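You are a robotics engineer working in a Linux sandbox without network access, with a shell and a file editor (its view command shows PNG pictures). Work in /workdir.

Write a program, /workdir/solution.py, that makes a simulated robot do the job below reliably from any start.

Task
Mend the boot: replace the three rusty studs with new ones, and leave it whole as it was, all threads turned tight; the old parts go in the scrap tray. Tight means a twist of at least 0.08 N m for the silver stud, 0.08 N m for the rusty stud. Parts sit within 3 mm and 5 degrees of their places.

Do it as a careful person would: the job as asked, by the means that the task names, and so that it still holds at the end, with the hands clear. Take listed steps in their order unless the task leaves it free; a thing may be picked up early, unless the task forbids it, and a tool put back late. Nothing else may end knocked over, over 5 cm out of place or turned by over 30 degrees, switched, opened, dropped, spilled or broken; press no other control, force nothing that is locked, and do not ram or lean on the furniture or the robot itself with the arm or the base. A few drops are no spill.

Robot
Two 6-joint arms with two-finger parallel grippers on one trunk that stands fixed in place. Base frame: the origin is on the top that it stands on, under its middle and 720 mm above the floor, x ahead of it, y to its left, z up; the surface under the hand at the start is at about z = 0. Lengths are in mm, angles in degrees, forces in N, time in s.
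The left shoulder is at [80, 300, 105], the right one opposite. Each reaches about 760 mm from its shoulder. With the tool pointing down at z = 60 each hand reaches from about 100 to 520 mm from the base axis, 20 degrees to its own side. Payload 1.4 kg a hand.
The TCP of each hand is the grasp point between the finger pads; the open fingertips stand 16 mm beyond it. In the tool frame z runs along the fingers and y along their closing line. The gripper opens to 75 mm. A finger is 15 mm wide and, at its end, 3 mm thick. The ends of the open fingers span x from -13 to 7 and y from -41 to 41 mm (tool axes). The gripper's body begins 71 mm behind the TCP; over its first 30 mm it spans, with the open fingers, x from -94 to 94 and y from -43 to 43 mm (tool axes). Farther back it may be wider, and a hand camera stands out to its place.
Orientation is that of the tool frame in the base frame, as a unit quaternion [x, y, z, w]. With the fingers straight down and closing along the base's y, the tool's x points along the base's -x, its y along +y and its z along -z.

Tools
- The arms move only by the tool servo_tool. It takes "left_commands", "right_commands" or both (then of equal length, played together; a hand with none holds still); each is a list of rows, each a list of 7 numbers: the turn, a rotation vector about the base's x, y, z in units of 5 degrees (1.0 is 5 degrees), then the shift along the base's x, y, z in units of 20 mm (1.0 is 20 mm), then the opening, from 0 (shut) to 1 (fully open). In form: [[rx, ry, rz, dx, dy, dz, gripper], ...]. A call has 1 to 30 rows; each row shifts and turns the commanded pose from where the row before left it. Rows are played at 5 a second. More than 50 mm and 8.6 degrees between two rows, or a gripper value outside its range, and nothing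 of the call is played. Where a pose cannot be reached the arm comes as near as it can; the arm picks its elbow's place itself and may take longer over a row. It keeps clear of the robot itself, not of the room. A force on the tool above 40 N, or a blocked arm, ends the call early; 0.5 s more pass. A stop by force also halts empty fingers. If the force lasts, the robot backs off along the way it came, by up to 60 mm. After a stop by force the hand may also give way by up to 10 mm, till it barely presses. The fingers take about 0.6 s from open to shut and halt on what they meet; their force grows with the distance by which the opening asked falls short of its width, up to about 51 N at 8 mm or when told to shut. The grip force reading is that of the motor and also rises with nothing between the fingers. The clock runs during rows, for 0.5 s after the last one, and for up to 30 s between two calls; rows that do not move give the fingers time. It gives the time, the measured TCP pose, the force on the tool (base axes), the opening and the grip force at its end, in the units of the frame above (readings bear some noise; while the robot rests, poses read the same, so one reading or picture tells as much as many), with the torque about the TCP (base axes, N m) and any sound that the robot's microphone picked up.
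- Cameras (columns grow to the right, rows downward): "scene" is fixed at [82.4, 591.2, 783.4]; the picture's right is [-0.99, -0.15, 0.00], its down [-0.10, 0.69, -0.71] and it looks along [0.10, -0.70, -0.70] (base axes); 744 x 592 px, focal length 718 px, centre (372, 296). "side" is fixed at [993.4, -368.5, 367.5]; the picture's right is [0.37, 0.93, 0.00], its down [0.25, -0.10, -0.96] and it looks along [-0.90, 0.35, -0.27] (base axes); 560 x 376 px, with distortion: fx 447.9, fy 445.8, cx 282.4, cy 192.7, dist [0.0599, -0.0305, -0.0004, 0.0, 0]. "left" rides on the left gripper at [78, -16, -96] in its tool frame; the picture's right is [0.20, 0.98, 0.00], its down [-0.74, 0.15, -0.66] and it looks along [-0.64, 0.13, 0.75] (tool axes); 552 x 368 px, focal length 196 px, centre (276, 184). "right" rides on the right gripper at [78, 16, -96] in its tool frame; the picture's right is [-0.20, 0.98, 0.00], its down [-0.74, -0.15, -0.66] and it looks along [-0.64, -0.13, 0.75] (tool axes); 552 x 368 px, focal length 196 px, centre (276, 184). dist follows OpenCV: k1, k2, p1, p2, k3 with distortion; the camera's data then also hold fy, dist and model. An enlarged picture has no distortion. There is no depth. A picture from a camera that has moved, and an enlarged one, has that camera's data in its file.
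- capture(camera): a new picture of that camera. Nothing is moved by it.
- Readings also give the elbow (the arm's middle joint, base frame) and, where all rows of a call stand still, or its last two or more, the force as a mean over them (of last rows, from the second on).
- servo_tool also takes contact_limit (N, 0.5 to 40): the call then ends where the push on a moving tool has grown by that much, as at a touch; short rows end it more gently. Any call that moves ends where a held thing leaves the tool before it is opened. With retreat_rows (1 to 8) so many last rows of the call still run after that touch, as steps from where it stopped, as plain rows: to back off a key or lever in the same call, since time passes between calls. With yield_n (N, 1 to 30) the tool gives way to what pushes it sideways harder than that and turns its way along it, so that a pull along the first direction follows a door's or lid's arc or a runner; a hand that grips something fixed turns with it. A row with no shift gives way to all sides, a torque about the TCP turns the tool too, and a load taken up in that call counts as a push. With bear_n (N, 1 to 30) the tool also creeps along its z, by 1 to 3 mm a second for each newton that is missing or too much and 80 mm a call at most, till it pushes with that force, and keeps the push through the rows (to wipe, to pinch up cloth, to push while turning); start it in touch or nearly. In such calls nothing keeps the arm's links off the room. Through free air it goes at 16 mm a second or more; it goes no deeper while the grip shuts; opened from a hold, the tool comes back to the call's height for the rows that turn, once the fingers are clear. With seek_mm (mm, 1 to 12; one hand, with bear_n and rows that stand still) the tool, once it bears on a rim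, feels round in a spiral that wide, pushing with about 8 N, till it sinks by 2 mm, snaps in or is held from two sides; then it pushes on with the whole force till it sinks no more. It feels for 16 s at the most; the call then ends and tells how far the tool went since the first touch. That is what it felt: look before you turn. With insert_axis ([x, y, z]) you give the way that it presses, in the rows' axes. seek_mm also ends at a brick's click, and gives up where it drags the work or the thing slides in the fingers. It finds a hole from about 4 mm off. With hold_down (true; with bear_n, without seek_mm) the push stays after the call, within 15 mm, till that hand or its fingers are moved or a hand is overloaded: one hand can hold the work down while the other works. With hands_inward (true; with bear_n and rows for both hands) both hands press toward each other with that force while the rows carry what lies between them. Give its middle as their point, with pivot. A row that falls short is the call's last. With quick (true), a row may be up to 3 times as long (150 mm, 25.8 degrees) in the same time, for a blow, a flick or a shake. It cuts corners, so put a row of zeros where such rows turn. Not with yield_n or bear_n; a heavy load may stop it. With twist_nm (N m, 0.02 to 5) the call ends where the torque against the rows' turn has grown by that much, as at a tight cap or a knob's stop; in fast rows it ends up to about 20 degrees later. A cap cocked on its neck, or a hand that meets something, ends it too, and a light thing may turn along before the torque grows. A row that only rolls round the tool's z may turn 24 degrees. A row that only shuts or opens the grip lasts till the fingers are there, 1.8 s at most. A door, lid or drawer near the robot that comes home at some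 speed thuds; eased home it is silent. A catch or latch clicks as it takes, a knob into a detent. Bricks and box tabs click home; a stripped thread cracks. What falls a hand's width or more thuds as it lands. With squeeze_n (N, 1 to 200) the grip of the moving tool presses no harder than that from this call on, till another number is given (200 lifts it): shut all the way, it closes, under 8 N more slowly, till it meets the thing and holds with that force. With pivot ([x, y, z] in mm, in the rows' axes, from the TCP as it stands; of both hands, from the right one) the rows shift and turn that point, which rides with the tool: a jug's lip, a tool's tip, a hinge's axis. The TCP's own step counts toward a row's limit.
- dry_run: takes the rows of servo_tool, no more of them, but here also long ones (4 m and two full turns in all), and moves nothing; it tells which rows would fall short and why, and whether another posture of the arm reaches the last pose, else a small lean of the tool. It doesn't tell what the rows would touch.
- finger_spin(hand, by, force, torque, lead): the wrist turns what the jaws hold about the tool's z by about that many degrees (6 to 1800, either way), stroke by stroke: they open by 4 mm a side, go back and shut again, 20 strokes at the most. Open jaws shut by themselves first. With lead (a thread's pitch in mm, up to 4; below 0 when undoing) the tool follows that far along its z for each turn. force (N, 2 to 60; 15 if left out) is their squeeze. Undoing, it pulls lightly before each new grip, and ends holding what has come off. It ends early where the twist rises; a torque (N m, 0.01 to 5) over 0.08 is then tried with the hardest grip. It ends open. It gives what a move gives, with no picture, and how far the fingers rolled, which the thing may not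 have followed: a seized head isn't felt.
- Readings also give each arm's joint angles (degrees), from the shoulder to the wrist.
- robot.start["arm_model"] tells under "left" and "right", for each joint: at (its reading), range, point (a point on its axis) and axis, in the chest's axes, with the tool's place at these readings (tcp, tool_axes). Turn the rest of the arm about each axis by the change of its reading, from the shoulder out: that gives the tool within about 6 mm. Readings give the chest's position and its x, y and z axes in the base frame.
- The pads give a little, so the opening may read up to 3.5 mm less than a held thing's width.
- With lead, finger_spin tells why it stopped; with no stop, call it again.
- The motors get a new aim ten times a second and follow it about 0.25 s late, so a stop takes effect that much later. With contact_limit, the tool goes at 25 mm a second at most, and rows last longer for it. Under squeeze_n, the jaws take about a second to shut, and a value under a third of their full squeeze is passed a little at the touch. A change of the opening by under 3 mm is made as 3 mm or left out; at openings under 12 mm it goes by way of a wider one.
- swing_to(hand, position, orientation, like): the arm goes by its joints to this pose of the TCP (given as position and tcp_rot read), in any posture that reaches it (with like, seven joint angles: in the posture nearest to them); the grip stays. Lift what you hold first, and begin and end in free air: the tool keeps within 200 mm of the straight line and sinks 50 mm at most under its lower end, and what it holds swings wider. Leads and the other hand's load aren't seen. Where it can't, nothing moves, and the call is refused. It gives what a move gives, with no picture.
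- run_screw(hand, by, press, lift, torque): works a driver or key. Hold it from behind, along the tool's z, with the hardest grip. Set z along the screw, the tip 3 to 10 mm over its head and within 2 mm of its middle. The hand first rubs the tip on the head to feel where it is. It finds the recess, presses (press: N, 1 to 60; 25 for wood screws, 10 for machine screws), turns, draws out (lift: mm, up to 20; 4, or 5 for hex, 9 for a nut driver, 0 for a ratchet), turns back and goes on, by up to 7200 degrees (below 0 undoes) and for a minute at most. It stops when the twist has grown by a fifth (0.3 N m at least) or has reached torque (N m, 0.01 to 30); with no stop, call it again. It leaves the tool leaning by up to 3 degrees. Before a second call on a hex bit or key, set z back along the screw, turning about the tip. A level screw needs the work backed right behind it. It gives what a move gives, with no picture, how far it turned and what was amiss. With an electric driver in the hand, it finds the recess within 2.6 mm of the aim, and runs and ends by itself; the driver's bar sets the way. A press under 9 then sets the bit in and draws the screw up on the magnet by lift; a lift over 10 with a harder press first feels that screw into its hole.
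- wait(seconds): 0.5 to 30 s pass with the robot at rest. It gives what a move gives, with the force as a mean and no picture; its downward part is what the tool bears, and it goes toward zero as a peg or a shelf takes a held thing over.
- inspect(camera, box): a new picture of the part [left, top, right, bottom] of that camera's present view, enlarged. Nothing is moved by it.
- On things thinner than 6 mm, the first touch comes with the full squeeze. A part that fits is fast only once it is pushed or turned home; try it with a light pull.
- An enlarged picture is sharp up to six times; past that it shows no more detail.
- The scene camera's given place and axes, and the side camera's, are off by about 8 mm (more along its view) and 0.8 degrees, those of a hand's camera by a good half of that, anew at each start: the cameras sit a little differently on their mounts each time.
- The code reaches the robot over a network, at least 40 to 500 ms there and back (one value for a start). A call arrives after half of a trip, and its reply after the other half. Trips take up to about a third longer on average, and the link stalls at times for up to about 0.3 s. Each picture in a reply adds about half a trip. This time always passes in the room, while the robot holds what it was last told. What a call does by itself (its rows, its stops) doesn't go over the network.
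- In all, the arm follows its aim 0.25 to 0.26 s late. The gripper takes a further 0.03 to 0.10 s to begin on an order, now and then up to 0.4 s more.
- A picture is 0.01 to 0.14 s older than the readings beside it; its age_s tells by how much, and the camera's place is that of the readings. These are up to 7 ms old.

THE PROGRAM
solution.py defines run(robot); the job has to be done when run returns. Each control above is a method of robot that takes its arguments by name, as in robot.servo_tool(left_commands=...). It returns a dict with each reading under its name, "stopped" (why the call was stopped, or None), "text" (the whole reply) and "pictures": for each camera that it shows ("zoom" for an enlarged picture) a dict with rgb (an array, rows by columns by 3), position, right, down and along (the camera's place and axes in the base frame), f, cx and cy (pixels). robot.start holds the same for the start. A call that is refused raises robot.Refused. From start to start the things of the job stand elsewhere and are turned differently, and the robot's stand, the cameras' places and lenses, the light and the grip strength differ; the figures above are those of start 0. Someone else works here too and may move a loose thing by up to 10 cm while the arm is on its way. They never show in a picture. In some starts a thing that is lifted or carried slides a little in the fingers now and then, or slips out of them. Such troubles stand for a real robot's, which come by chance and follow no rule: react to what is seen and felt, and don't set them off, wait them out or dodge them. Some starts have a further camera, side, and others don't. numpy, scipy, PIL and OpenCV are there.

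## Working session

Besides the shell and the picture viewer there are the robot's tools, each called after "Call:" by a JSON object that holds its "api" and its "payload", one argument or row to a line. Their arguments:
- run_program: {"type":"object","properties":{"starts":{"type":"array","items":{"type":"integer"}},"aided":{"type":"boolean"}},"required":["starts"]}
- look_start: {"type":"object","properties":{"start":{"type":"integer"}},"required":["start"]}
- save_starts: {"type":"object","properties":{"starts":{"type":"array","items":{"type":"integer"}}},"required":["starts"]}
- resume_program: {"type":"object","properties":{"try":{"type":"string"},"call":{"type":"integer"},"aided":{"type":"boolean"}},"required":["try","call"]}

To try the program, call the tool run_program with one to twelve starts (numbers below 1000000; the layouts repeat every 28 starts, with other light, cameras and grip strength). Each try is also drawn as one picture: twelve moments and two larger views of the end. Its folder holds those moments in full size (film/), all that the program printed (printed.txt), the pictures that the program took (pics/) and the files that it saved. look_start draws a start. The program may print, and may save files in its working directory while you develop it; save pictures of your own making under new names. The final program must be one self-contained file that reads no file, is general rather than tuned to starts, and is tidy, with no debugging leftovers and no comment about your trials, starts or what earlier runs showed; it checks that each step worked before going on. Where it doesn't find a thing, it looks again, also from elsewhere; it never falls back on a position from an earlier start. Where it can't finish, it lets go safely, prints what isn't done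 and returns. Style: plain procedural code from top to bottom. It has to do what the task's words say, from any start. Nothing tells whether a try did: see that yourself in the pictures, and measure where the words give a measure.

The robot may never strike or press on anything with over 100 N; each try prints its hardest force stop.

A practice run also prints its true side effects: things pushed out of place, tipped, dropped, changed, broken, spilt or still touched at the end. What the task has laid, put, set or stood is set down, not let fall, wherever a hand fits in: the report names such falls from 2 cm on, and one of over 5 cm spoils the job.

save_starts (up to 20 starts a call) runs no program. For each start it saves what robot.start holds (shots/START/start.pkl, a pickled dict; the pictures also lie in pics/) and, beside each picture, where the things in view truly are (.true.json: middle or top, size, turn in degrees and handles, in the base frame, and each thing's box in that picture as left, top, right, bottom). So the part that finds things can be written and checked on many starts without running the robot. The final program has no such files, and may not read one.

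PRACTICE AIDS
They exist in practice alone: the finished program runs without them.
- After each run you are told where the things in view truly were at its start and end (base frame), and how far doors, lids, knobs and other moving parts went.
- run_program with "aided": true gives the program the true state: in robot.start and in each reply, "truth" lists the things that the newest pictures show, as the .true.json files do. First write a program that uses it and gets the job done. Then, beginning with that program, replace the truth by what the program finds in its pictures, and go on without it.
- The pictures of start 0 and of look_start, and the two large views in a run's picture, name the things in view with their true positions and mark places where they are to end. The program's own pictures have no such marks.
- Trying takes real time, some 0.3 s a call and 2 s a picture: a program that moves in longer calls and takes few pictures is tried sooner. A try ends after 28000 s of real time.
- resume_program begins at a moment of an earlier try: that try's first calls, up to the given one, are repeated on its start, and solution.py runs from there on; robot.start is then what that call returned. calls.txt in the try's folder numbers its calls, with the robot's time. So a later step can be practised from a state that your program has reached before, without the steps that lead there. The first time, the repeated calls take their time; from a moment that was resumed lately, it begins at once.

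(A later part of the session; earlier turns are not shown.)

```bash
cd /workdir; cat src/e_ways.py src/f_finding.py src/g_turning.py
```

```text
# ---------------------------------------------------------------- choosing poses and ways

CLEAR_HEIGHT = 155.0        # above the boot's studs and whatever stands round the work
POSTS = [(0, 0, 32, 2000), (60, 300, 60, 170), (60, -300, 60, 170)]     # the mast and the arms' feet: x, y, radius, height
PARKED = {'left': (35, 230), 'right': (-10, 200)}                       # bearing and distance from the arm's foot


def hand_points(width):
    """Points on the outside of a gripper, its camera and its wrist, in tool axes."""
    half, lines = width / 2, []
    for side in (-1, 1):
        for y in side * np.array([[half] * 4, [half + 3, half + 8, half + 20, 43]]):
            lines.append(np.c_[[6, 6, 6, -6, -31, -56, -94], y[[2, 1, 0, 0, 1, 2, 3]], [-40, -11, 16, 16, -11, -40, -68]])
    lines += [[[x0, -y, z], [x1, -y, z], [x1, y, z], [x0, y, z], [x0, -y, z]]
              for x0, x1, y, z in ((-94, 8, 43, -68), (-94, 8, 43, -100), (65, 100, 34, -95), (65, 100, 34, -125))]
    corners = [np.array(line, float) for line in lines]
    return np.vstack(corners + [along_line(line, 6)[:, :3] for line in corners] + [ring([-44, 0, z], 36, 12)[:, :3] for z in (-130, -170, -210)])


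def outside_box(points, thing, middle, half):
    """Level distance of points from a rectangle in a thing's axes; below zero inside."""
    return (np.abs(((points - thing['p']) @ thing['R'])[..., :2] - middle) - half).max(axis=-1)


def outside_sole(points):
    x, y, _ = np.moveaxis((points - BOOT['p']) @ BOOT['R'], -1, 0)
    return np.maximum(np.abs(y) - np.interp(x, *SOLE.T), np.abs(x) - SOLE[-1, 0])


def seat(k, height=0.0):
    return BOOT['p'] + BOOT['R'] @ SEATS[k] + UP * height


def ground(p):
    """Height of what a stud at p lies on."""
    if p[2] > SOLE_HEIGHT / 2:
        return SOLE_HEIGHT
    if outside_box(p, TRAY, 0, TRAY_HALF) < 0:
        return TRAY['p'][2] - TRAY_DEPTH
    if outside_box(p, BOARD, RACK_MIDDLE, RACK_HALF) < 0:
        return BOARD_HEIGHT + RACK_HEIGHT
    return BOARD_HEIGHT if outside_box(p, BOARD, 0, BOARD_HALF) < 0 else 0.0


def room(points, floor, spare=None, studs=()):
    """The least gap between a hand's points and what stands above the floor level; gaps to low things count double."""
    z = points[:, 2]

    def post(x, y, radius, height):
        return np.maximum(np.hypot(points[:, 0] - x, points[:, 1] - y) - radius, z - height).min()

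    gaps = [post(*numbers) for numbers in POSTS] + [post(x, y, CUP_RADIUS + 3, CUP_HEIGHT + 3) for x, y, _ in STATE['cups']]
    gaps += [post(*seat(k)[:2], 10, seat(k, 0 if state == 'empty' else 19)[2]) for k, state in enumerate(STATE['seats']) if k != spare]
    gaps += [10 * (z.min() + 1.5), np.maximum(outside_sole(points), 10 * (z - floor + 1.5) if floor == SOLE_HEIGHT else z - SOLE_HEIGHT).min()]
    low = [(outside_box(points, BOARD, 0, BOARD_HALF), BOARD_HEIGHT), (outside_box(points, BOARD, RACK_MIDDLE, RACK_HALF), BOARD_HEIGHT + RACK_HEIGHT),
           (np.abs(outside_box(points, TRAY, 0, TRAY_HALF - 2)) - 3, TRAY['p'][2])]
    low += [(np.linalg.norm((points - p)[:, :2], axis=1) - 12, p[2] + 9) for p in studs]
    return min(gaps + [np.maximum(2 * beside, 2 * (z - top) if top > floor + 1 else 10 * (z - top + 1.5)).min() for beside, top in low])


def choose(hand, options, floor, spare=None, studs=(), rise=0.0):
    """The best of the options (cost, p, R, opening) by the room round the hand and its joints' leeway: p, R, opening and merit."""
    shapes = {width: hand_points(width) for width in {option[3] for option in options}}
    rooms = [min(10.0, room(shapes[width] @ R.T + p, floor, spare, studs)) for _, p, R, width in options]
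    best, best_merit = None, -np.inf
    for gap, (cost, p, R, width) in sorted(zip(rooms, options), key=lambda pair: pair[1][0] - pair[0]):
        if gap > 0 and gap - cost > best_merit:
            gap = min([gap] + [1.5 * leeway(hand, solve(hand, p + UP * height, R)) for height in {0, rise}])
            if gap > 0 and gap - cost > best_merit:
                best, best_merit = (p, R, width, gap - cost), gap - cost
    return best


def lowest(hand, q):
    p, R = tool(hand, q)
    return p[2] + (np.array([[6, 0, 25], [-6, 0, 25], [-94, 43, -68], [-94, -43, -68], [100, 32, -95], [100, -32, -95]]) @ R[2]).min()


def raised(hand, q):
    """Joint angles that lift the hand clear of everything."""
    p, R = tool(hand, q)
    return q if lowest(hand, q) > CLEAR_HEIGHT else leaning(hand, p + UP * (CLEAR_HEIGHT - lowest(hand, q)), R)


def travel(hand, p, R):
    """Goes up, over everything and down again to a pose, after parking the other hand."""
    other = 'left' if hand == 'right' else 'right'
    if not ARM[other]['parked']:
        park(other)
    go_over(hand, p, R)


def go_over(hand, p, R):
    ARM[hand]['parked'] = False
    goal = leaning(hand, p, R)
    rise, above = raised(hand, joints(hand)), raised(hand, goal)
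    over = between(hand, rise, above)
    for q in over:
        q[2] += max(0, CLEAR_HEIGHT - lowest(hand, q)) / min(-2.0, forward(hand, q)[2][2, 2])
    follow(hand, line(hand, *tool(hand, rise), rate=12) + over + line(hand, *tool(hand, goal), rate=12, start=above), rate=12)
    if np.linalg.norm(tool(hand)[0] - tool(hand, goal)[0]) > 25:
        raise Trouble(f'the {hand} hand fell short of its place')


def aloft(hand, yaw, distance):
    """A pose high above the table at this bearing and distance from an arm's foot."""
    return np.r_[ARM[hand]['model']['point'][0][:2], CLEAR_HEIGHT + 26] + spin(yaw) @ [distance, 0, 0], facing(yaw)


def park(hand):
    go_over(hand, *aloft(hand, *PARKED[hand]))
    ARM[hand]['parked'] = True


# ---------------------------------------------------------------- finding things

VIEWS = [(0, 140), (50, 170), (-50, 170), (25, 290), (-20, 290), (60, 290), (75, 220), (45, 380), (70, 400), (0, 390), (-55, 290)]
LYING = [spin(yaw) @ rot([0, -tilt, 0]) @ spin(roll)
         for tilt, roll in ((90, 0), (90, 30), (110, 0), (70, 0), (70, 30), (42, 0)) for yaw in range(0, 360, 10)]
LYING_HEIGHT = 9.0      # of a lying stud's middle


def find(thing):
    """Looks for the boot, board or tray with the scene camera, and failing that from one place after another."""
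    for view in [None] + VIEWS:
        if view:
            travel('right', *aloft('right', *view))
        picture = only_near(look('right') if view else shoot('scene'), thing['colour'])
        p, R, quality = locate(picture, thing['model'], np.array([300, 0, thing['height']]), [spin(yaw) for yaw in range(0, 360, 4)],
                               560, 2.5, (20, 20, 8, 2, 2, 10), (-14, 0, 14) if view else (0,), 6)
        if quality > 0.5:
            thing.update(p=np.r_[p[:2], thing['height']], R=spin(heading(R[:, 0])))
            for slot in thing.get('slots', []):
                STATE['spread'][slot] = STATE['spread'][:, slot] = FIRST_SPREAD[slot]
            return
    raise Trouble(f"the {thing['name']} is not to be seen")


def view_boot(hand, place):
    """Brings a hand high above a place (boot axes) and sights the boot from there. Returns the picture."""
    for _ in range(4):
        p = BOOT['p'] + BOOT['R'] @ place
        yaw = bearing(hand, p)
        travel(hand, np.r_[p[:2], CLEAR_HEIGHT + 26] - spin(yaw) @ [20, 0, 0], facing(yaw))
        picture = look(hand)
        if not sight(hand, BOOT, picture):
            park(hand)
            find(BOOT)
        elif np.linalg.norm((BOOT['p'] + BOOT['R'] @ place - tool(hand)[0])[:2]) < 60:
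            return picture
    raise Trouble('the boot is not where it was seen')


def sight_boot(hand):
    """Sights the boot from close by, where it has to be about as believed."""
    before = tool(hand)[0] - BOOT['p']
    if not sight(hand, BOOT, look(hand)) or np.linalg.norm(tool(hand)[0] - BOOT['p'] - before) > 20:
        raise Trouble('the boot is not where it was seen')


def survey():
    """A picture from the right hand, by which the board and any cup are noted."""
    picture = look('right')
    sight('right', BOARD, picture)
    spot_cup(picture)
    return picture


def disc(radius, inner=0.0):
    distance = np.hypot(*np.mgrid[-int(radius):int(radius) + 1, -int(radius):int(radius) + 1])
    kernel = ((distance <= radius) & (distance >= inner)).astype(np.float32)
    return kernel / kernel.sum()


def stud_spots(picture, height, rusty):
    """Places at this height that may hold a stud: small patches with edges all ways and of its colour. The likeliest come first."""
    places, colours, seen = top_view(picture, np.r_[picture['eye'][:2], height], 420, 1.5)
    light = np.log(colours.astype(np.float32) + 8)
    odd = ((light - np.log(cv2.medianBlur(colours, 31).astype(np.float32) + 8)) ** 2).sum(axis=2)
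    odd /= odd + 0.04
    gx, gy = (cv2.Sobel(light.mean(axis=2), cv2.CV_32F, dx, 1 - dx, scale=0.125) for dx in (1, 0))
    gx, gy = np.array([gx, gy]) / np.sqrt(gx * gx + gy * gy + 0.001)

    def mean(values, *radii):
        return cv2.filter2D((values * seen).astype(np.float32), -1, disc(*radii))

    xx, xy, yy = mean(gx * gx, 8), mean(gx * gy, 8), mean(gy * gy, 8)
    score = xx + yy - np.hypot(xx - yy, 2 * xy) - 0.7 * mean(gx * gx + gy * gy, 19, 11) + 0.3 * (mean(odd, 8) - mean(odd, 19, 11))
    score = (score + 0.3) * mean(is_rust(colours), 4) if rusty else score * mean(np.exp(-light.var(axis=2) / 0.0075), 4.5)
    on_sole = outside_sole(picture['eye'] + (places - picture['eye']) * (picture['eye'][2] - SOLE_HEIGHT - 9) / (picture['eye'][2] - height))
    score *= (np.linalg.norm(places - picture['eye'], axis=2) < 460) & (on_sole < 0 if height > SOLE_HEIGHT else on_sole > 8)
    for k, state in enumerate(STATE['seats']):
        score *= (state == 'empty') | (np.linalg.norm(places - seat(k, 5), axis=2) > 19)
    if rusty:
        score *= outside_box(places, TRAY, 0, TRAY_HALF) > 0
    peaks = (score == cv2.dilate(score, np.ones((13, 13)))) & (score > 0.2)
    return places[peaks][np.argsort(-score[peaks])]


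def lying_stud(p, R=None, span=14):
    """The stud that lies near p, from an enlarged picture: its pose, the quality of the fit and whether it is rusty."""
    picture = look('right', p, np.clip(np.linalg.norm(p - tool('right')[0]) / 40 + 2.5, 3, 6))
    middle, best = np.r_[p[:2], ground(p) + LYING_HEIGHT], (p, R, 0.0)
    for turns, height in ([] if R is None else [([R], 0)]) + [(LYING, 0), (LYING, -9), (LYING, 9)]:
        if best[2] < 0.46 and (height == 0 or best[2] > 0.22):
            best = max(best, locate(picture, stud_model, middle, turns, span, 0.5, (10, 10, 5, 15, 15, 15), (height,), 8), key=lambda pose: pose[2])
    return dict(p=best[0], R=best[1], quality=best[2], rusty=bool(is_rust(colour_at(picture, best[0], 5))))


def studs_in(picture, rusty, wanted):
    """The loose studs of one kind in a picture, each made sure of in an enlargement."""
    studs = []
    for spot in list(stud_spots(picture, SOLE_HEIGHT + LYING_HEIGHT, rusty)[:2]) + list(stud_spots(picture, 13, rusty)[:8]):
        if len(studs) < wanted and all(np.linalg.norm(spot - stud['p']) > 16 for stud in studs):
            stud = lying_stud(spot)
            if stud['quality'] > 0.38 and stud['rusty'] == rusty and all(np.linalg.norm(stud['p'] - other['p']) > 12 for other in studs):
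                studs.append(stud)
    return studs


def find_loose(rusty, wanted):
    """A loose stud of one kind, looked for from place to place; one that gave trouble is taken last."""
    def troubles(stud):
        return sum(np.linalg.norm(stud['p'] - p) < 20 for p in STATE['tried'])

    found = []
    for view in VIEWS:
        travel('right', *aloft('right', *view))
        studs = studs_in(survey(), rusty, wanted)
        found += [stud for stud in studs if all(np.linalg.norm(stud['p'] - other['p']) > 20 for other in found)]
        if len(found) >= wanted or any(troubles(stud) == 0 for stud in found):
            break
    if not found:
        raise Trouble(f"no loose {'rusty' if rusty else 'new'} stud is to be seen")
    stud = max(found, key=lambda stud: stud['quality'] - troubles(stud))
    STATE['tried'].append(stud['p'])
    return dict(stud, neighbours=[other['p'] for other in found if other is not stud])


def seated_stud(hand, k):
    """The stud on a seat, from an enlarged picture: how far it stands out, the yaw at which jaws meet its flats, and its kind."""
    picture = look(hand, seat(k, 8), 4)
    fits = [fit([picture], stud_model, seat(k, HEX_HALF + height), spin(yaw), [8, 5, 3, 2, 2], (0.4, 0.4, 4, 0.5, 0.5, 15))
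            for height in (0, 2.6, 5.2) for yaw in range(0, 60, 15)]
    p, R, quality, _ = max(fits, key=lambda result: result[2])
    if quality < 0.33:
        return None
    return dict(out=p[2] - seat(k, HEX_HALF)[2], flats=heading(R[:, 0]) + 30, rusty=bool(is_rust(colour_at(picture, p + 5 * UP, 4))))


def holding(hand):
    if reading(hand, 'grip_width') < 10:
        ARM[hand]['held'] = None
    return ARM[hand]['held'] is not None


def held_pose(hand):
    """Where the stud in a hand is believed to be."""
    if not holding(hand):
        raise Trouble('the stud slipped out of the fingers')
    p, R = tool(hand)
    return p + R @ ARM[hand]['held'][0], R @ ARM[hand]['held'][1]


def note_held(hand, p, R):
    p_tool, R_tool = tool(hand)
    ARM[hand]['held'] = (p - p_tool) @ R_tool * [1, 0, 1], R_tool.T @ R


def measure_held(hand):
    """Finds how the stud sits in the fingers. Tells whether it showed clearly."""
    p, R = held_pose(hand)
    picture, axes = look(hand, p, 4), tool(hand)[1]
    shifts, best = grid(axes.T, [6, 1, 6], [0.75, 1, 0.75]), (p, R, 0.0)
    for tilt, turn in [(0, 0), (15, 0), (-15, 0), (0, 20), (0, -20), (30, 0), (-30, 0), (0, 45), (0, -45)]:
        for roll in (0, 20, 40):
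            if best[2] < 0.5:
                R_try = rot(axes @ [0, tilt, turn]) @ R @ spin(roll)
                p_try = p + best_shift(picture, visible(picture, stud_model, p, R_try)[::2], shifts, 2.0)[0]
                best = max(best, fit([picture], stud_model, p_try, R_try, [8, 5, 3, 2, 2], (5, 1, 5, 10, 10, 10), axes=axes)[:3], key=lambda pose: pose[2])
    if best[2] > 0.38:
        ARM[hand]['held'] = (best[0] - tool(hand)[0]) @ axes, axes.T @ best[1]
    return best[2] > 0.38


# ---------------------------------------------------------------- turning a stud on its seat

OPEN = 31.0                         # the opening that clears a stud
ON_HEX = np.array([0, 0, 13.0])     # where the hexagon's middle is between the fingers
THREAD = 5.5                        # turns, and mm, from tight to free


def on_stud(k, yaw, lean, out):
    """The tool pose that has a seat's stud between the fingers."""
    R = facing(yaw, lean)
    return seat(k, HEX_HALF + lean / 12 + out) - R @ ON_HEX, R


def plan_strokes(hand, k):
    """The lean and the least and greatest yaw of the best stroke that a hand can make at a seat, with its merit."""
    shape, yaws = hand_points(OPEN), bearing(hand, seat(k)) + np.arange(-120, 121, 10)
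    best = dict(merit=-np.inf)
    for lean in (0, 6, 12, 20, 28):
        first = None
        for yaw in yaws:
            p, R = on_stud(k, yaw, lean, 0)
            fine = room(shape @ R.T + p, SOLE_HEIGHT, k) > 2 and all(leeway(hand, solve(hand, p + UP * z, R)) > 3.5 for z in (0, 10))
            first = None if not fine else yaw if first is None else first
            merit = -np.inf if first is None else min(180, (yaw - first + 1) // 60 * 60) + 0.01 * (yaw - first) - 3 * lean
            if merit > best['merit'] and yaw - first > 65:
                best = dict(hand=hand, k=k, lean=lean, least=first, greatest=yaw, merit=merit)
    return best


def begin_strokes(k):
    """Brings the better hand down round a seat's stud. Returns the plan of its strokes, or None if no stud is there."""
    hand = max(ARM, key=lambda hand: plan_strokes(hand, k)['merit'] + (40 if hand == 'right' else 0))
    view_boot(hand, SEATS[k])
    plan = plan_strokes(hand, k)
    if 'lean' not in plan:
        raise Trouble('a seat is out of reach')
    open_to(hand, OPEN)
    plan['yaw'] = (plan['least'] + plan['greatest']) / 2
    move(hand, *on_stud(k, plan['yaw'], plan['lean'], 29), rate=12)
    sight_boot(hand)
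    stud = seated_stud(hand, k)
    STATE['seats'][k] = 'loose' if stud else 'empty'
    if stud:
        plan.update(stud)
        move(hand, *on_stud(k, plan['yaw'], plan['lean'], 0.5 * plan['out']), speed=12)
        return plan


def roll(plan, yaw, rate, bias=0.0, **options):
    """Turns the hand about the stud to this yaw. Tells whether a twist stopped it."""
    hand, path = plan['hand'], [joints(plan['hand'])]
    for between_yaw in np.linspace(plan['yaw'], yaw, int(abs(yaw - plan['yaw']) / rate) + 2)[1:]:
        path.append(leaning(hand, *on_stud(plan['k'], between_yaw, plan['lean'], 0.5 * np.clip(plan['out'], 0, THREAD) + bias), path[-1]))
    stopped = follow(hand, path[1:], rate=rate, free=ARM[hand]['opening'] > 0, **options)
    plan['yaw'] += wrap(heading(tool(hand)[1][:, 1]) - 90 - (middle := (plan['yaw'] + yaw) / 2)) + middle - plan['yaw']
    return stopped


def take_hold(plan, way, squeeze):
    """Lets go, goes back as far as it can for a stroke this way round (1 undoes) and grips the flats. Returns the width."""
    hand = plan['hand']
    end = plan['least'] if way > 0 else plan['greatest']
    yaw = end + way * ((way * (plan['flats'] - end) + 3) % 60 - 3)
    open_to(hand, OPEN)
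    roll(plan, yaw, 20)
    sight_boot(hand)
    p, R = on_stud(plan['k'], yaw, plan['lean'], 0.5 * np.clip(plan['out'], 0, THREAD))
    settle(hand, p + R @ ON_HEX, R, ON_HEX, 1.3, 2)
    width = shut(hand, squeeze)
    if width < 14:
        raise Trouble('the fingers missed the stud')
    return width


def stroke(plan, way, squeeze, rate, bias, **options):
    """Grips the stud and turns it as far as the hand goes. Tells whether a twist stopped it."""
    width = take_hold(plan, way, squeeze)
    start = plan['yaw']
    stopped = roll(plan, plan['greatest'] if way > 0 else plan['least'], rate, bias, **options)
    plan['out'] += (plan['yaw'] - start) / 360
    plan['flats'] = plan['yaw'] + (30 if min(width, reading(plan['hand'], 'grip_width')) > 17.6 else 0)
    return stopped


def comes_out(hand, k):
    """Pulls lightly on the stud that a hand grips, and lifts it off its seat if it is free."""
    p, R = tool(hand)
    move(hand, p + 6 * UP, R, free=False)
    if tool(hand)[0][2] - p[2] < 3.3 or reading(hand, 'grip_width') < 15:
        move(hand, p, R, free=False)
        return False
    note_held(hand, seat(k, HEX_HALF + THREAD) + tool(hand)[0] - p, spin(heading(R[:, 1])))
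    STATE['seats'][k] = 'empty'
    return True


def unscrew(k):
    """Undoes a seat's stud, and ends with it in the hand."""
    plan = begin_strokes(k)
    while plan:
        stroke(plan, 1, 35, 12 if plan['out'] > 0.4 else 7, 0.5)
        if plan['out'] > THREAD - 1 and comes_out(plan['hand'], k):
            return
        if plan['out'] > THREAD + 2.5:
            raise Trouble('a stud did not come off')


def holds_twist(plan):
    """Turns the stud on in small steps until it forces the jaws apart, which takes over 0.2 N m. Tells whether it did."""
    hand = plan['hand']
    narrowest = take_hold(plan, -1, 22)
    start = plan['yaw']
    for turn in range(3, 31, 3):
        roll(plan, start - turn, 3, -0.5)
        narrowest = min(narrowest, reading(hand, 'grip_width'))
        if narrowest < 16.9 and reading(hand, 'grip_width') > narrowest + 0.35:
            return True
    plan['flats'] = plan['yaw']
    return False


def screw_in(k):
    """Turns the stud that stands on a seat home and tight."""
    plan = begin_strokes(k)
    if not plan:
        raise Trouble('the new stud is not on its seat')
    hand = plan['hand']
    for _ in range(40):
        stopped = stroke(plan, -1, 25, 12 if plan['out'] > 1.5 else 7, -1.5, **({} if plan['out'] > 1.5 else {'twist_nm': 0.12}))
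        if (stopped or plan['out'] < -1) and holds_twist(plan):
            break
        if plan['out'] < -3:
            raise Trouble('a stud turns without getting tight')
    open_to(hand, OPEN)
    move(hand, *on_stud(k, plan['yaw'], plan['lean'], 22), speed=12)
    sight_boot(hand)
    stud = seated_stud(hand, k)
    if not stud or stud['out'] > 1.2:
        raise Trouble('a stud is not home')
    STATE['seats'][k] = 'silver'
```

```bash
cd /workdir; cat src/h_carrying.py src/i_job.py
```

```text
# ---------------------------------------------------------------- carrying studs
# A lying stud can't be stood up with one grip. It is laid on the sole, where there is room to take it aslant from
# the dome's side; leaning the other way, the hand then holds it upright.

ASLANT = np.array([1.5, 0, 12.5])   # where the hexagon's middle is in a slanting grip
STATIONS = [(-50, 0), (-35, 0), (-20, 0), (-50, 11), (-35, 11), (-20, 11), (-50, -11), (-35, -11), (-20, -11), (55, 0), (106, 0)]


def finger_tips(R, width):
    return np.array([[x, side * (width / 2 + 3), 16] for x in (-6, 6) for side in (-1, 1)]) @ R.T


def slanting_grips(p, axis):
    rise = np.degrees(np.arcsin(axis[2]))
    turns = [(abs(slant - 47) / 2, facing(heading(axis), rise - slant)) for slant in (47, 43, 39)]
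    return [(cost, p - R @ ASLANT, R, OPEN) for cost, R in turns]


def upright_grips(stud, floor):
    """Grips from above at every yaw; those across the stud, upright and well open cost least."""
    axis, options = stud['R'][:, 2], []
    for turn in range(0, 360, 15):
        for lean, sideways in ((0, 0), (12, 0), (-12, 0), (25, 0), (-25, 0), (0, 12), (0, -12)):
            R = spin(heading(axis) + turn) @ rot([sideways, -lean, 0]) @ DOWN
            across = STUD_HULL @ stud['R'].T @ R[:, 1]
            middle = stud['p'] + axis + R[:, 1] * ((across.max() + across.min()) / 2 - axis @ R[:, 1])
            for play in (5, 3):
                width = round(np.ptp(across) + 2 * play)
                depth = (floor + 1 - middle[2] - finger_tips(R, width)[:, 2].min()) / -R[2, 2]
                cost = min(3.0, abs(wrap(turn, 180)) / 10) + abs(lean) / 12 + abs(sideways) / 8 + (5 - play)
                options.append((cost, middle - depth * R[:, 2], R, width))
    return options


def plan_grip(stud, near=None):
    """The best grip on a lying stud; for a new stud, a slanting one where there is room for it."""
    floor = ground(stud['p'])
    p = np.r_[stud['p'][:2], floor + np.clip(stud['p'][2] - floor, 8.5, 11)]
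    slanting = [] if stud['rusty'] else slanting_grips(np.r_[p[:2], floor + 8.5] if stud['R'][2, 2] < 0.2 else p, stud['R'][:, 2])
    options = [(cost - 5, *rest) for cost, *rest in slanting] + upright_grips(dict(stud, p=p), floor)
    if near is not None:
        options = [(cost + min(3.0, np.linalg.norm(rotvec(R @ near.T)) / 10), p, R, width) for cost, p, R, width in options]
    grip = choose('right', options, floor, studs=stud['neighbours'], rise=15)
    if not grip:
        raise Trouble('there is no room to grip a stud')
    return grip[:3]


def look_again(stud, span):
    """The stud's pose from where the hand is now; if it has been moved, it is looked for in the whole view."""
    picture = look('right')
    sight('right', BOOT if ground(stud['p']) == SOLE_HEIGHT else BOARD, picture)
    spot_cup(picture)
    seen = lying_stud(stud['p'], stud['R'], span)
    if seen['quality'] < 0.33:
        seen = next(iter(studs_in(picture, stud['rusty'], 1)), None)
    if not seen or seen['rusty'] != stud['rusty']:
        raise Trouble('a stud is not where it was seen')
    return dict(stud, **seen)


def pick_up(stud):
    """Takes a lying stud with the right hand, looking at it anew from lower and lower down."""
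    if ground(stud['p']) < SOLE_HEIGHT:
        yaw = bearing('right', stud['p'])
        travel('right', np.r_[stud['p'][:2], CLEAR_HEIGHT + 26], facing(yaw))
        stud = look_again(stud, 25)
    p, R, width = plan_grip(stud)
    height = 30 if ground(stud['p']) == SOLE_HEIGHT else 45
    travel('right', p + UP * height, R)
    for _ in range(5):
        open_to('right', width)
        stud = look_again(stud, 14)
        p, R, width = plan_grip(stud, R)
        p_now, R_now = tool('right')
        if np.linalg.norm((p - p_now)[:2]) > 15 or np.linalg.norm(rotvec(R @ R_now.T)) > 20:
            height = 35
            travel('right', p + UP * height, R)
        elif height > 20:
            height = 20
            move('right', p + UP * height, R, speed=12)
        else:
            break
    else:
        raise Trouble('no grip on a stud could be settled on')
    open_to('right', width)
    move('right', p + 10 * UP, R, speed=10)
    settle('right', p + 10 * UP + R @ ON_HEX, R, ON_HEX, 1.3, 2)
    move('right', p, R, speed=5, free=False)
    if tool('right')[0][2] > p[2] + 4.5:
        raise Trouble('the fingers met something beside a stud')
    if shut('right', 25) < 12:
        raise Trouble('the fingers missed a stud')
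    note_held('right', stud['p'], stud['R'])
    move('right', tool('right')[0] + 22 * UP, R, speed=8)
    measure_held('right')


def lowered(place, R, floor):
    """The tool position that has the right hand's stud over a place, and it or the fingers just on the floor."""
    middle, axes = ARM['right']['held']
    bottom = min(((STUD_HULL @ axes.T + middle) @ R[2]).min(), finger_tips(R, OPEN)[:, 2].min())
    return np.r_[(place - R @ middle)[:2], floor + 0.5 - bottom]


def let_go(hand):
    """Opens the fingers round a stud that has been set down and lifts them clear."""
    held_pose(hand)
    open_to(hand, reading(hand, 'grip_width') + 11)
    ARM[hand]['held'] = None
    p, R = tool(hand)
    move(hand, p + 24 * UP, R, speed=8)


def plan_laying():
    """Where and how the held stud is laid on the sole so that it can be taken aslant."""
    axis = DOWN @ ARM['right']['held'][1][:, 2]
    level = spin(-heading(axis)) @ turn_onto(axis, axis * [1, 1, 0]) @ DOWN
    options = []
    for x, y in STATIONS:
        place = BOOT['p'] + BOOT['R'] @ [x, y, 8.5]
        yaws = np.arange(0, 360, 12)
        grips = [choose('right', slanting_grips(place, spin(yaw)[:, 0])[:1], SOLE_HEIGHT, rise=15) for yaw in yaws]
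        merits = np.array([grip[3] if grip else -20 for grip in grips])
        for yaw, merit in zip(yaws, np.minimum(merits, (np.roll(merits, 1) + np.roll(merits, -1)) / 2)):
            for sideways, tilt in ((0, 0), (10, 0), (-10, 0), (20, 0), (-20, 0), (0, 15), (10, 15), (-10, 15)) if merit > 0 else ():
                R = spin(yaw) @ rot([sideways, -tilt, 0]) @ level
                options.append((10 - merit + abs(sideways) / 10 + tilt / 8 + (x > 0), lowered(place, R, SOLE_HEIGHT), R, OPEN))
    pose = choose('right', options, SOLE_HEIGHT, rise=12)
    if not pose:
        raise Trouble('there is no room to lay a stud on the sole')
    return pose[:2]


def lay_on_sole():
    """Lays the held stud on the sole and returns it as it is believed to lie."""
    view_boot('right', np.r_[STATIONS[1], 0])
    measure_held('right')
    p, R = plan_laying()
    travel('right', p + 28 * UP, R)
    p, R = (p - BOOT['p']) @ BOOT['R'], BOOT['R'].T @ R
    sight_boot('right')
    p, R = BOOT['p'] + BOOT['R'] @ p, BOOT['R'] @ R
    move('right', p + 8 * UP, R, speed=12)
    move('right', p - UP, R, speed=5, free=False)
    p, R = held_pose('right')
    let_go('right')
    return dict(p=p, R=R, rusty=False, neighbours=[])


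def plan_standing(hand, k, yaws=range(0, 360, 10)):
    """The tool's axes with which a hand can stand its stud in a seat's hole, or None."""
    middle, axes = ARM[hand]['held']
    upright = turn_onto(DOWN @ axes[:, 2], UP) @ DOWN
    upright = spin(90 - heading(upright[:, 1])) @ upright
    if (upright @ middle)[2] - TIP > finger_tips(upright, 17)[:, 2].min() - 1.5:
        return None
    options = [(abs(wrap(yaw - bearing(hand, seat(k)))) / 45, seat(k, TIP) - spin(yaw) @ upright @ middle, spin(yaw) @ upright, OPEN) for yaw in yaws]
    pose = choose(hand, options, SOLE_HEIGHT, k, rise=8)
    return pose and pose[1]


def tip_error(hand, k):
    """How far the held stud's tip is from the middle of a seat's hole."""
    p, R = held_pose(hand)
    return p - TIP * R[:, 2] - seat(k)


def stand_in_hole(hand, k):
    """Sets the held stud upright in a seat's hole, and lets go once the hole is felt and seen to hold it."""
    held_pose(hand)
    if np.linalg.norm(tip_error(hand, k)) > 15:
        view_boot(hand, SEATS[k])
        measure_held(hand)
        R = plan_standing(hand, k)
        if R is None:
            raise Trouble('the stud sits badly in the fingers')
        travel(hand, seat(k, TIP + 28) - R @ ARM[hand]['held'][0], R)
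    for height, aside in ((12, None), (4, 0), (4, 0), (4, 1.5), (4, -1.5)):
        sight_boot(hand)
        if not measure_held(hand):
            raise Trouble('the stud in the fingers is not seen clearly')
        middle, axes = ARM[hand]['held']
        R = turn_onto(held_pose(hand)[1][:, 2], UP) @ tool(hand)[1]
        tip, along = middle - TIP * axes[:, 2], np.cross(R[:, 1], UP)
        move(hand, seat(k, height) - R @ tip, R, speed=8)
        if aside is None:
            continue
        sight_boot(hand)
        target = seat(k) + aside * R[:, 1]
        settle(hand, target + 2 * UP, R, tip, 1.0, 3)
        ends = []
        for shift in (0, 4, -5, 5):
            move(hand, target + shift * along - 2.5 * UP - R @ tip, R, speed=2.5, free=False)
            ends.append(tool(hand)[0])
        sight_boot(hand)
        if measure_held(hand) and np.linalg.norm(ends[-1] - ends[-2]) < 4 and np.linalg.norm(tip_error(hand, k)[:2]) < 1.3:
            move(hand, (ends[-1] + ends[-2]) / 2 - UP, R, free=False)
            STATE['seats'][k] = 'loose'
            return let_go(hand)
        move(hand, seat(k, 5) - R @ tip, R, speed=8)
    raise Trouble('the stud did not find its hole')


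def draw_out(k):
    """Takes the stud that stands loose in a seat's hole with the right hand."""
    view_boot('right', SEATS[k])
    stud = seated_stud('right', k)
    if not stud:
        STATE['seats'][k] = 'empty'
        raise Trouble('the old stud is not on its seat')
    options = [(abs(wrap(yaw - stud['flats'], 60)) / 10 + lean / 20, *on_stud(k, yaw, lean, THREAD - lean / 24), OPEN)
               for yaw in bearing('right', seat(k)) + np.arange(-40, 41, 5) for lean in range(0, 46, 5)]
    grip = choose('right', options, SOLE_HEIGHT, k, rise=10)
    if not grip:
        raise Trouble('the old stud is out of reach')
    p, R = (grip[0] - BOOT['p']) @ BOOT['R'], BOOT['R'].T @ grip[1]
    open_to('right', OPEN)
    travel('right', grip[0] + 26 * UP, grip[1])
    for height in (10, 0):
        sight_boot('right')
        move('right', BOOT['p'] + BOOT['R'] @ p + UP * height, BOOT['R'] @ R, speed=8)
    settle('right', BOOT['p'] + BOOT['R'] @ (p + R @ ON_HEX), BOOT['R'] @ R, ON_HEX, 1.3, 2)
    if shut('right', 30) < 14 or not comes_out('right', k):
        raise Trouble('the old stud did not come out')


def view_tray():
    """Brings the right hand high above the tray. Returns the places of the rusty studs in it."""
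    for _ in range(4):
        yaw = bearing('right', TRAY['p'])
        p = np.r_[TRAY['p'][:2], CLEAR_HEIGHT + 26] - spin(yaw) @ [15, 0, 0]
        travel('right', p, facing(yaw))
        picture = survey()
        if not spot_tray(picture):
            find(TRAY)
        elif np.linalg.norm((TRAY['p'] - p)[:2]) < 50:
            places, colours, seen = top_view(picture, TRAY['p'] - UP * (TRAY_DEPTH - LYING_HEIGHT), 100, 1.0)
            rust = (is_rust(colours) & seen & (outside_box(places, TRAY, 0, TRAY_HALF) < 0)).astype(np.uint8)
            _, labels, sizes, middles = cv2.connectedComponentsWithStats(cv2.morphologyEx(rust, cv2.MORPH_OPEN, np.ones((3, 3))))
            return [places[int(y), int(x)] for (x, y), area in zip(middles[1:], sizes[1:, 4]) for _ in range(int(area / 330 + 0.7))]
    raise Trouble('the scrap tray is not where it was seen')


def put_in_tray():
    """Sets the held stud down on a free part of the tray's floor."""
    others = view_tray()
    measure_held('right')
    floor, yaw, options = TRAY['p'][2] - TRAY_DEPTH, bearing('right', TRAY['p']), []
    for offset in grid(TRAY['R'].T[:2], [40, 20], [20, 20]):
        place = TRAY['p'] + offset
        cost = sum(max(0.0, 45 - np.linalg.norm((place - other)[:2])) / 3 for other in others) + np.linalg.norm(offset) / 50
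        options += [(cost + (abs(turn) + 2 * lean) / 40, lowered(place, facing(yaw + turn, lean), floor), facing(yaw + turn, lean), OPEN)
                    for turn in (0, 40, -40) for lean in (0, 12, 25)]
    pose = choose('right', options, floor)
    if not pose:
        raise Trouble('the scrap tray is out of reach')
    p, R, before = *pose[:2], TRAY['p']
    travel('right', p + 60 * UP, R)
    picture = look('right')
    sight('right', BOARD, picture)
    if spot_tray(picture) and np.linalg.norm(TRAY['p'] - before) > 20 or not is_green(colour_at(picture, np.r_[p[:2], floor] + 12 * R[:, 0], 12)):
        raise Trouble('the scrap tray has been moved')
    move('right', p + 10 * UP, R, speed=15)
    move('right', p, R, speed=5, free=False)
    let_go('right')


# ---------------------------------------------------------------- the job


def get_bearings():
    """Finds the cameras' places, the boot, its rusty studs, the board and the tray."""
    for thing in (BOOT, BOARD, TRAY):
        find(thing)
    for k in range(len(SEATS)):
        if STATE['seats'][k] == 'unknown':
            picture = view_boot('right', SEATS[k])
            for j in np.flatnonzero([in_view(picture, seat(j, 10) + 0.8 * np.array(CORNERS)).all() for j in range(len(SEATS))]):
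                STATE['seats'][j] = 'rusty' if is_rust(colour_at(picture, seat(j, 10), 4)) else 'silver'
    if 'unknown' in STATE['seats']:
        raise Trouble('not every stud of the boot was seen')


def take_out(k):
    """Brings the stud of a seat into the tray. The left hand can't reach the tray, so it leaves its stud to the right one."""
    if STATE['seats'][k] != 'empty' and not holding('left'):
        unscrew(k)
    if holding('left'):
        stand_in_hole('left', k)
        draw_out(k)
    if holding('right'):
        put_in_tray()


def gather_scrap(count):
    """Sees that so many rusty studs are in the tray, and fetches any that fell on the way."""
    for _ in range(count + 1):
        if not holding('right'):
            missing = count - len(view_tray())
            if missing <= 0:
                return
            pick_up(find_loose(True, missing))
        put_in_tray()
    raise Trouble('a rusty stud is missing from the tray')


def put_in(k):
    """Fetches a new stud and screws it tight into a seat."""
    if STATE['seats'][k] == 'empty':
        if not holding('right'):
            pick_up(find_loose(False, STATE['seats'].count('empty')))
        for _ in range(3):
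            if holding('right') and plan_standing('right', k) is not None:
                break
            pick_up(lay_on_sole())
        stand_in_hole('right', k)
    screw_in(k)


def attempt(step, *arguments, tries=5):
    """Runs a step until it works, with the hands made free in between. Tells whether it worked."""
    for _ in range(tries):
        try:
            for hand in ARM:
                if ARM[hand]['opening'] == 0 and not holding(hand):
                    open_to(hand, OPEN)
            step(*arguments)
            return True
        except Trouble as trouble:
            print(f'{step.__name__}: {trouble}')
    return False


def clear_hands():
    if holding('left'):
        stand_in_hole('left', STATE['seats'].index('empty'))
    if holding('right'):
        lay_on_sole()
    for hand in ARM:
        if not ARM[hand]['parked']:
            park(hand)


def run(robot):
    STATE.update(robot=robot, reading=robot.start, seats=['unknown'] * len(SEATS), spread=FIRST_SPREAD.copy(), cups=[], tried=[])
    for hand in ARM:
        set_up_arm(hand)
        calibrate_camera(hand)
    undone = []
    if attempt(get_bearings):
        worn = [k for k, state in enumerate(STATE['seats']) if state == 'rusty']
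        emptied = []
        for k in worn:
            attempt(take_out, k)
            if STATE['seats'][k] == 'empty':
                emptied.append(k)
                attempt(gather_scrap, len(emptied), tries=3)
            else:
                undone.append(f'the rusty stud of seat {k + 1} is not out')
        undone += [f'seat {k + 1} has no tight new stud' for k in emptied if not attempt(put_in, k, tries=8)]
        if not attempt(gather_scrap, len(emptied), tries=2):
            undone.append('a rusty stud is not in the tray')
    else:
        undone.append('the boot, board or tray was not found')
    attempt(clear_hands)
    print('Not done: ' + '; '.join(undone) if undone else 'The boot is mended.')
```

```bash
cd /workdir; cat dev/z_dev.py dev/x_exp.py dev/g.py dev/b.sh dev/sheet.py; cat shots/0/pics/*scene.true.json | head -c 4000; ls shots/0 shots/0/pics; ls runs | tail -30
```

```text
import pickle, builtins, time, os
def log(*a):
    with open('log.txt', 'a') as f: builtins.print(*a, file=f)
np.set_printoptions(precision=2, suppress=True, linewidth=200)
def begin(robot):
    STATE['robot'] = robot; STATE['reading'] = robot.start
    for h in ARM: set_up_arm(h)
def show(h, tag=''):
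    r = STATE['reading']; p, R = tool(h)
    log(tag, p.round(1), 'yaw', round(heading(-R[:, 0])), 'z', R[:2, 2], 'F', r[h + '_force'], 'Tz', r[h + '_wrist_torque'][2], 'w', r[h + '_grip_width'], r[h + '_finger_force'], r['stopped'] or '')
def studs(truth, kind=None):
    return [t for t in truth if t['name'].endswith(' stud') and (kind is None or t['name'].startswith(kind))]
def truth_of(near):
    T = STATE['robot'].capture(camera='scene').get('truth') or []
    t = min(studs(T), key=lambda t: np.linalg.norm(np.array(t['centre']) - near))
    return t['name'], t['centre'], t['yaw'], t['tilt'], t['foot_top_z']
def _plain(x):
    if isinstance(x, dict): return {k: _plain(v) for k, v in x.items() if k not in ('robot', 'reading')}
    if callable(x): return ('FUNC', x.__name__)
    return x
def _live(x):
    if isinstance(x, dict): return {k: _live(v) for k, v in x.items()}
    if isinstance(x, tuple) and len(x) == 2 and isinstance(x[0], str) and x[0] == 'FUNC': return globals()[x[1]]
    return x
def save_state(name='state'): pickle.dump((_plain(STATE), _plain(ARM)), open(name + '.pkl', 'wb'))
def load_state(robot, f):
    a, b = pickle.load(open(f'/workdir/runs/{f}.pkl', 'rb')); STATE.update(_live(a)); ARM.update(_live(b)); STATE['robot'] = robot; STATE['reading'] = robot.start
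    if 'time' not in robot.start: call('wait', seconds=0.5)
def draw(pic, E, im=None, col=(0, 255, 0), k=1):
    if im is None:
        im = (255 * (pic['rgb'][:, :, ::-1] / 255.) ** 0.75).astype(np.uint8)
        if k != 1: im = cv2.resize(im, None, fx=k, fy=k, interpolation=cv2.INTER_CUBIC)
    for u in project(pic, E[:, :3]) * k: cv2.circle(im, (int(u[0]), int(u[1])), 1 if k > 1 else 0, col, -1)
    return im
if 'look' in globals():
    _look = look
    def look(hand, *a, **k):
        pic = _look(hand, *a, **k); STATE['n'] = STATE.get('n', 0) + 1
        pickle.dump(dict(pic, tool=tool(hand), hand=hand, q=joints(hand), tag=STATE.get('tag'), width=reading(hand, 'grip_width'), seats=list(STATE.get('seats', [])), boot={k: v for k, v in STATE.get('boot', {}).items() if k != 'model'}), open(f"p{STATE['n']:03d}.pkl", 'wb'))
        return pic

def seat(k, z=0.0): return STATE['boot']['p'] + STATE['boot']['R'] @ SEATS[k] + UP * z
def truth_boot(robot):
    t = [t for t in robot.start['truth'] if t['name'] == 'football boot'][0]
    STATE['boot'] = dict(p=np.r_[t['centre'][:2], SOLE_HEIGHT], R=spin(t['yaw']), model=boot_model, doubt=3.0, enough=0.45)
    STATE['seats'] = ['rusty', 'silver', 'silver', 'rusty', 'rusty', 'silver']
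def sb(h, k=None, span=0):
    pics = [look(h)] + ([look(h, seat(k, 4))] if k is not None else []); p0 = tool(h)[0]
    q = sight(h, STATE['boot'], pics, span); log('  sight', round(q, 2), 'jump', tool(h)[0] - p0, 'off', ARM[h]['offsets'], ARM[h]['shift'], rotvec(ARM[h]['twist']), 'boot', STATE['boot']['p'][:2])
    return pics
def held_fit(h, pic, guess, tag, span=(5, 1, 6), doubt=(5, 1, 5, 3, 5, 5)):
    pt, Rt = tool(h); p, R = pt + Rt @ guess[0], Rt @ guess[1]
    p = p + best_shift(pic, visible(pic, stud_model, p, R), grid(Rt.T, span, [0.5, 0.5, 0.5]), 2.0)[0]
    p, R, q, A = fit([pic], stud_model, p, R, [8, 5, 3, 2, 2], doubt, axes=Rt)
    cv2.imwrite(f'{tag}.png', draw(pic, visible(pic, stud_model, p, R)))
    held = (Rt.T @ (p - pt), Rt.T @ R); log('  held', held[0], held[1][:, 2], round(q, 2)); return held
import sys,glob,json,pickle,time; sys.path.insert(0,'/workdir/dev')
from sheet import sheet
for f in sorted(glob.glob('/workdir/src/[a-y]_*.py')): exec(open(f).read())
np.set_printoptions(precision=2, suppress=True, linewidth=200)
def L(f): return pickle.load(open(f,'rb'))
def truth(s):
    T={}
    for f in glob.glob(f'/workdir/shots/{s}/pics/*.true.json'):
        d=json.load(open(f)); d=d if isinstance(d,list) else d.get('things',d)
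        for t in d:
            if 'centre' in t: T[(t['name'],tuple(t['centre']))]=t
    return list(T.values())
def setup(s):
    STATE['reading']=L(f'/workdir/shots/{s}/start.pkl')
    for h in ARM: set_up_arm(h)
    T=truth(s); t=[t for t in T if t['name']=='football boot'][0]
    STATE['boot']=dict(p=np.r_[t['centre'][:2],SOLE_HEIGHT],R=spin(t['yaw']),model=boot_model,doubt=3.0,enough=0.45)
    STATE['seats']=['rusty','silver','silver','rusty','rusty','silver']
    return T
def draw(pic, E, im=None, col=(0, 255, 0), k=1):
    if im is None:
        im = (255 * (pic['rgb'][:, :, ::-1] / 255.) ** 0.75).astype(np.uint8)
        if k != 1: im = cv2.resize(im, None, fx=k, fy=k, interpolation=cv2.INTER_CUBIC)
    for u in project(pic, E[:, :3]) * k: cv2.circle(im, (int(u[0]), int(u[1])), 1 if k > 1 else 0, col, -1)
    return im
def _live(x):
    if isinstance(x, dict): return {k: _live(v) for k, v in x.items()}
    if isinstance(x, tuple) and len(x) == 2 and isinstance(x[0], str) and x[0] == 'FUNC': return globals().get(x[1])
    return x
def load_run(d, name='state'):
    a, b = L(f'/workdir/runs/{d}/{name}.pkl'); STATE.update(_live(a)); ARM.update(_live(b))
def replace(pic, h='right'):
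    p, R = tool(h, pic['q']); c = ARM[h]['camera']; pic.update(eye=p + R @ c['eye'], axes=R @ c['axes'], tool=(p, R)); return pic
S19 = (2, 8, 9, 10, 12, 15, 16, 21, 23, 26)
#!/bin/bash
cd /workdir; cat src/[a-y]_*.py dev/z_dev.py dev/x_exp.py "$@" > solution.py; python3 -m py_compile solution.py
import sys,pickle,cv2,numpy as np
def load(f):
    if f.endswith('.pkl'): return pickle.load(open(f,'rb'))['rgb'][:,:,::-1].copy()
    return cv2.imread(f)
def sheet(ims,cols,out='/workdir/pics/v.png',scale=1.0):
    H=max(i.shape[0] for i in ims); W=max(i.shape[1] for i in ims)
    ims=[np.pad(i,((0,H-i.shape[0]),(0,W-i.shape[1]),(0,0))) for i in ims]
    while len(ims)%cols: ims.append(ims[0]*0)
    a=np.vstack([np.hstack(ims[i:i+cols]) for i in range(0,len(ims),cols)])
    if scale!=1: a=cv2.resize(a,None,fx=scale,fy=scale,interpolation=cv2.INTER_AREA)
    cv2.imwrite(out,a)
if __name__=='__main__':
    cols=int(sys.argv[1]); sc=float(sys.argv[2]); ims=[]
    for f in sys.argv[3:]:
        i=load(f); cv2.putText(i,f.split('/')[-1][:-4],(4,16),0,0.55,(0,255,255),1); ims.append(i)
    sheet(ims,cols,scale=sc)
{"time_s": 0.0, "things": [{"name": "football boot", "centre": [147.0, 11.0, 57.0], "size": [265.0, 110.0, 114.0], "yaw": -83.0, "tilt": 0, "foot_top_z": [0.0, 114.0], "box": [344, 279, 430, 488]}, {"name": "silver stud", "centre": [266.0, -432.0, 9.0], "size": [20.0, 17.0, 25.0], "yaw": 24.0, "tilt": 110, "foot_top_z": [-7.0, 25.0], "box": [346, 187, 358, 200]}, {"name": "silver stud", "centre": [157.0, 112.0, 120.0], "size": [20.0, 17.0, 25.0], "yaw": -83.0, "tilt": 0, "foot_top_z": [108.0, 133.0], "box": [359, 402, 376, 421]}, {"name": "silver stud", "centre": [120.0, -17.0, 120.0], "size": [20.0, 17.0, 25.0], "yaw": -83.0, "tilt": 0, "foot_top_z": [108.0, 133.0], "box":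 [403, 322, 419, 340]}, {"name": "silver stud", "centre": [200.0, -413.0, 9.0], "size": [20.0, 17.0, 25.0], "yaw": -180.0, "tilt": 90, "foot_top_z": [0.0, 17.0], "box": [382, 197, 393, 210]}, {"name": "silver stud", "centre": [264.0, -169.0, 9.0], "size": [20.0, 17.0, 25.0], "yaw": 124.0, "tilt": 90, "foot_top_z": [0.0, 17.0], "box": [317, 291, 333, 304]}, {"name": "silver stud", "centre": [183.0, -66.0, 120.0], "size": [20.0, 17.0, 25.0], "yaw": -83.0, "tilt": 0, "foot_top_z": [108.0, 133.0], "box": [360, 289, 375, 306]}, {"name": "rusty stud", "centre": [114.0, 106.0, 120.0], "size": [20.0, 17.0, 25.0], "yaw": -83.0, "tilt": 0, "foot_top_z": [108.0, 133.0], "box": [397, 402, 415, 422]}, {"name": "rusty stud", "centre": [180.0, -9.0, 120.0], "size": [20.0, 17.0, 25.0], "yaw": -83.0, "tilt": 0, "foot_top_z": [108.0, 133.0], "box": [355, 321, 371, 339]}, {"name": "rusty stud", "centre": [131.0, -73.0, 120.0], "size": [20.0, 17.0, 25.0], "yaw": -83.0, "tilt": 0, "foot_top_z": [108.0, 133.0], "box": [400, 290, 415, 307]}, {"name": "scrap tray", "top": [375.0, -305.0, 12.0], "size": [144.0, 104.0], "yaw": -90.0}, {"name": "black right sandal", "centre": [416.0, 310.0, 40.0], "size": [270.0, 108.0, 79.0], "yaw": 136.0, "tilt": 0, "foot_top_z": [0.0, 79.0], "box": [34, 494, 164, 592]}, {"name": "scrap tray", "centre": [375.0, -305.0, 19.0], "size": [150.0, 110.0, 22.0], "yaw": -90.0, "tilt": 0, "foot_top_z": [8.0, 30.0], "box": [231, 195, 315, 265]}, {"name": "stud board", "centre": [335.0, -305.0, 9.0], "size": [200.0, 220.0, 18.0], "yaw": -90.0, "tilt": 0, "foot_top_z": [0.0, 18.0], "box": [218, 195, 372, 287]}, {"name": "pale blue toothbrush", "centre": [415.0, 141.0, 7.0], "size": [177.0, 12.0, 15.0], "yaw": 95.0, "tilt": 0, "foot_top_z": [0.0, 15.0], "box": [133, 421, 176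, 530]}, {"name": "steel pump dish", "centre": [630.0, 292.0, 95.0], "handles": [[630.0, 292.0, 100.0]], "moves": "slides", "axis": [0.0, 0.0, -1.0], "now": -0.0, "shut_open": [0.0, 6.0]}]}shots/0:
pics
start.pkl

shots/0/pics:
000_left.json
000_left.png
000_left.true.json
000_right.json
000_right.png
000_right.true.json
000_scene.json
000_scene.png
000_scene.true.json
000_side.json
000_side.png
000_side.true.json
002_start1
004_start0
005_start0
006_start1
007_start3
008_start0
008_start3
009_start0
010_start0
011_start0
012_start0
013_start0
013_start1
014_start0
015_start0
015_start1
015_start2
016_start0
017_start0
018_start0
019_start10
019_start12
019_start15
019_start16
019_start2
019_start21
019_start23
019_start26
019_start8
019_start9
```

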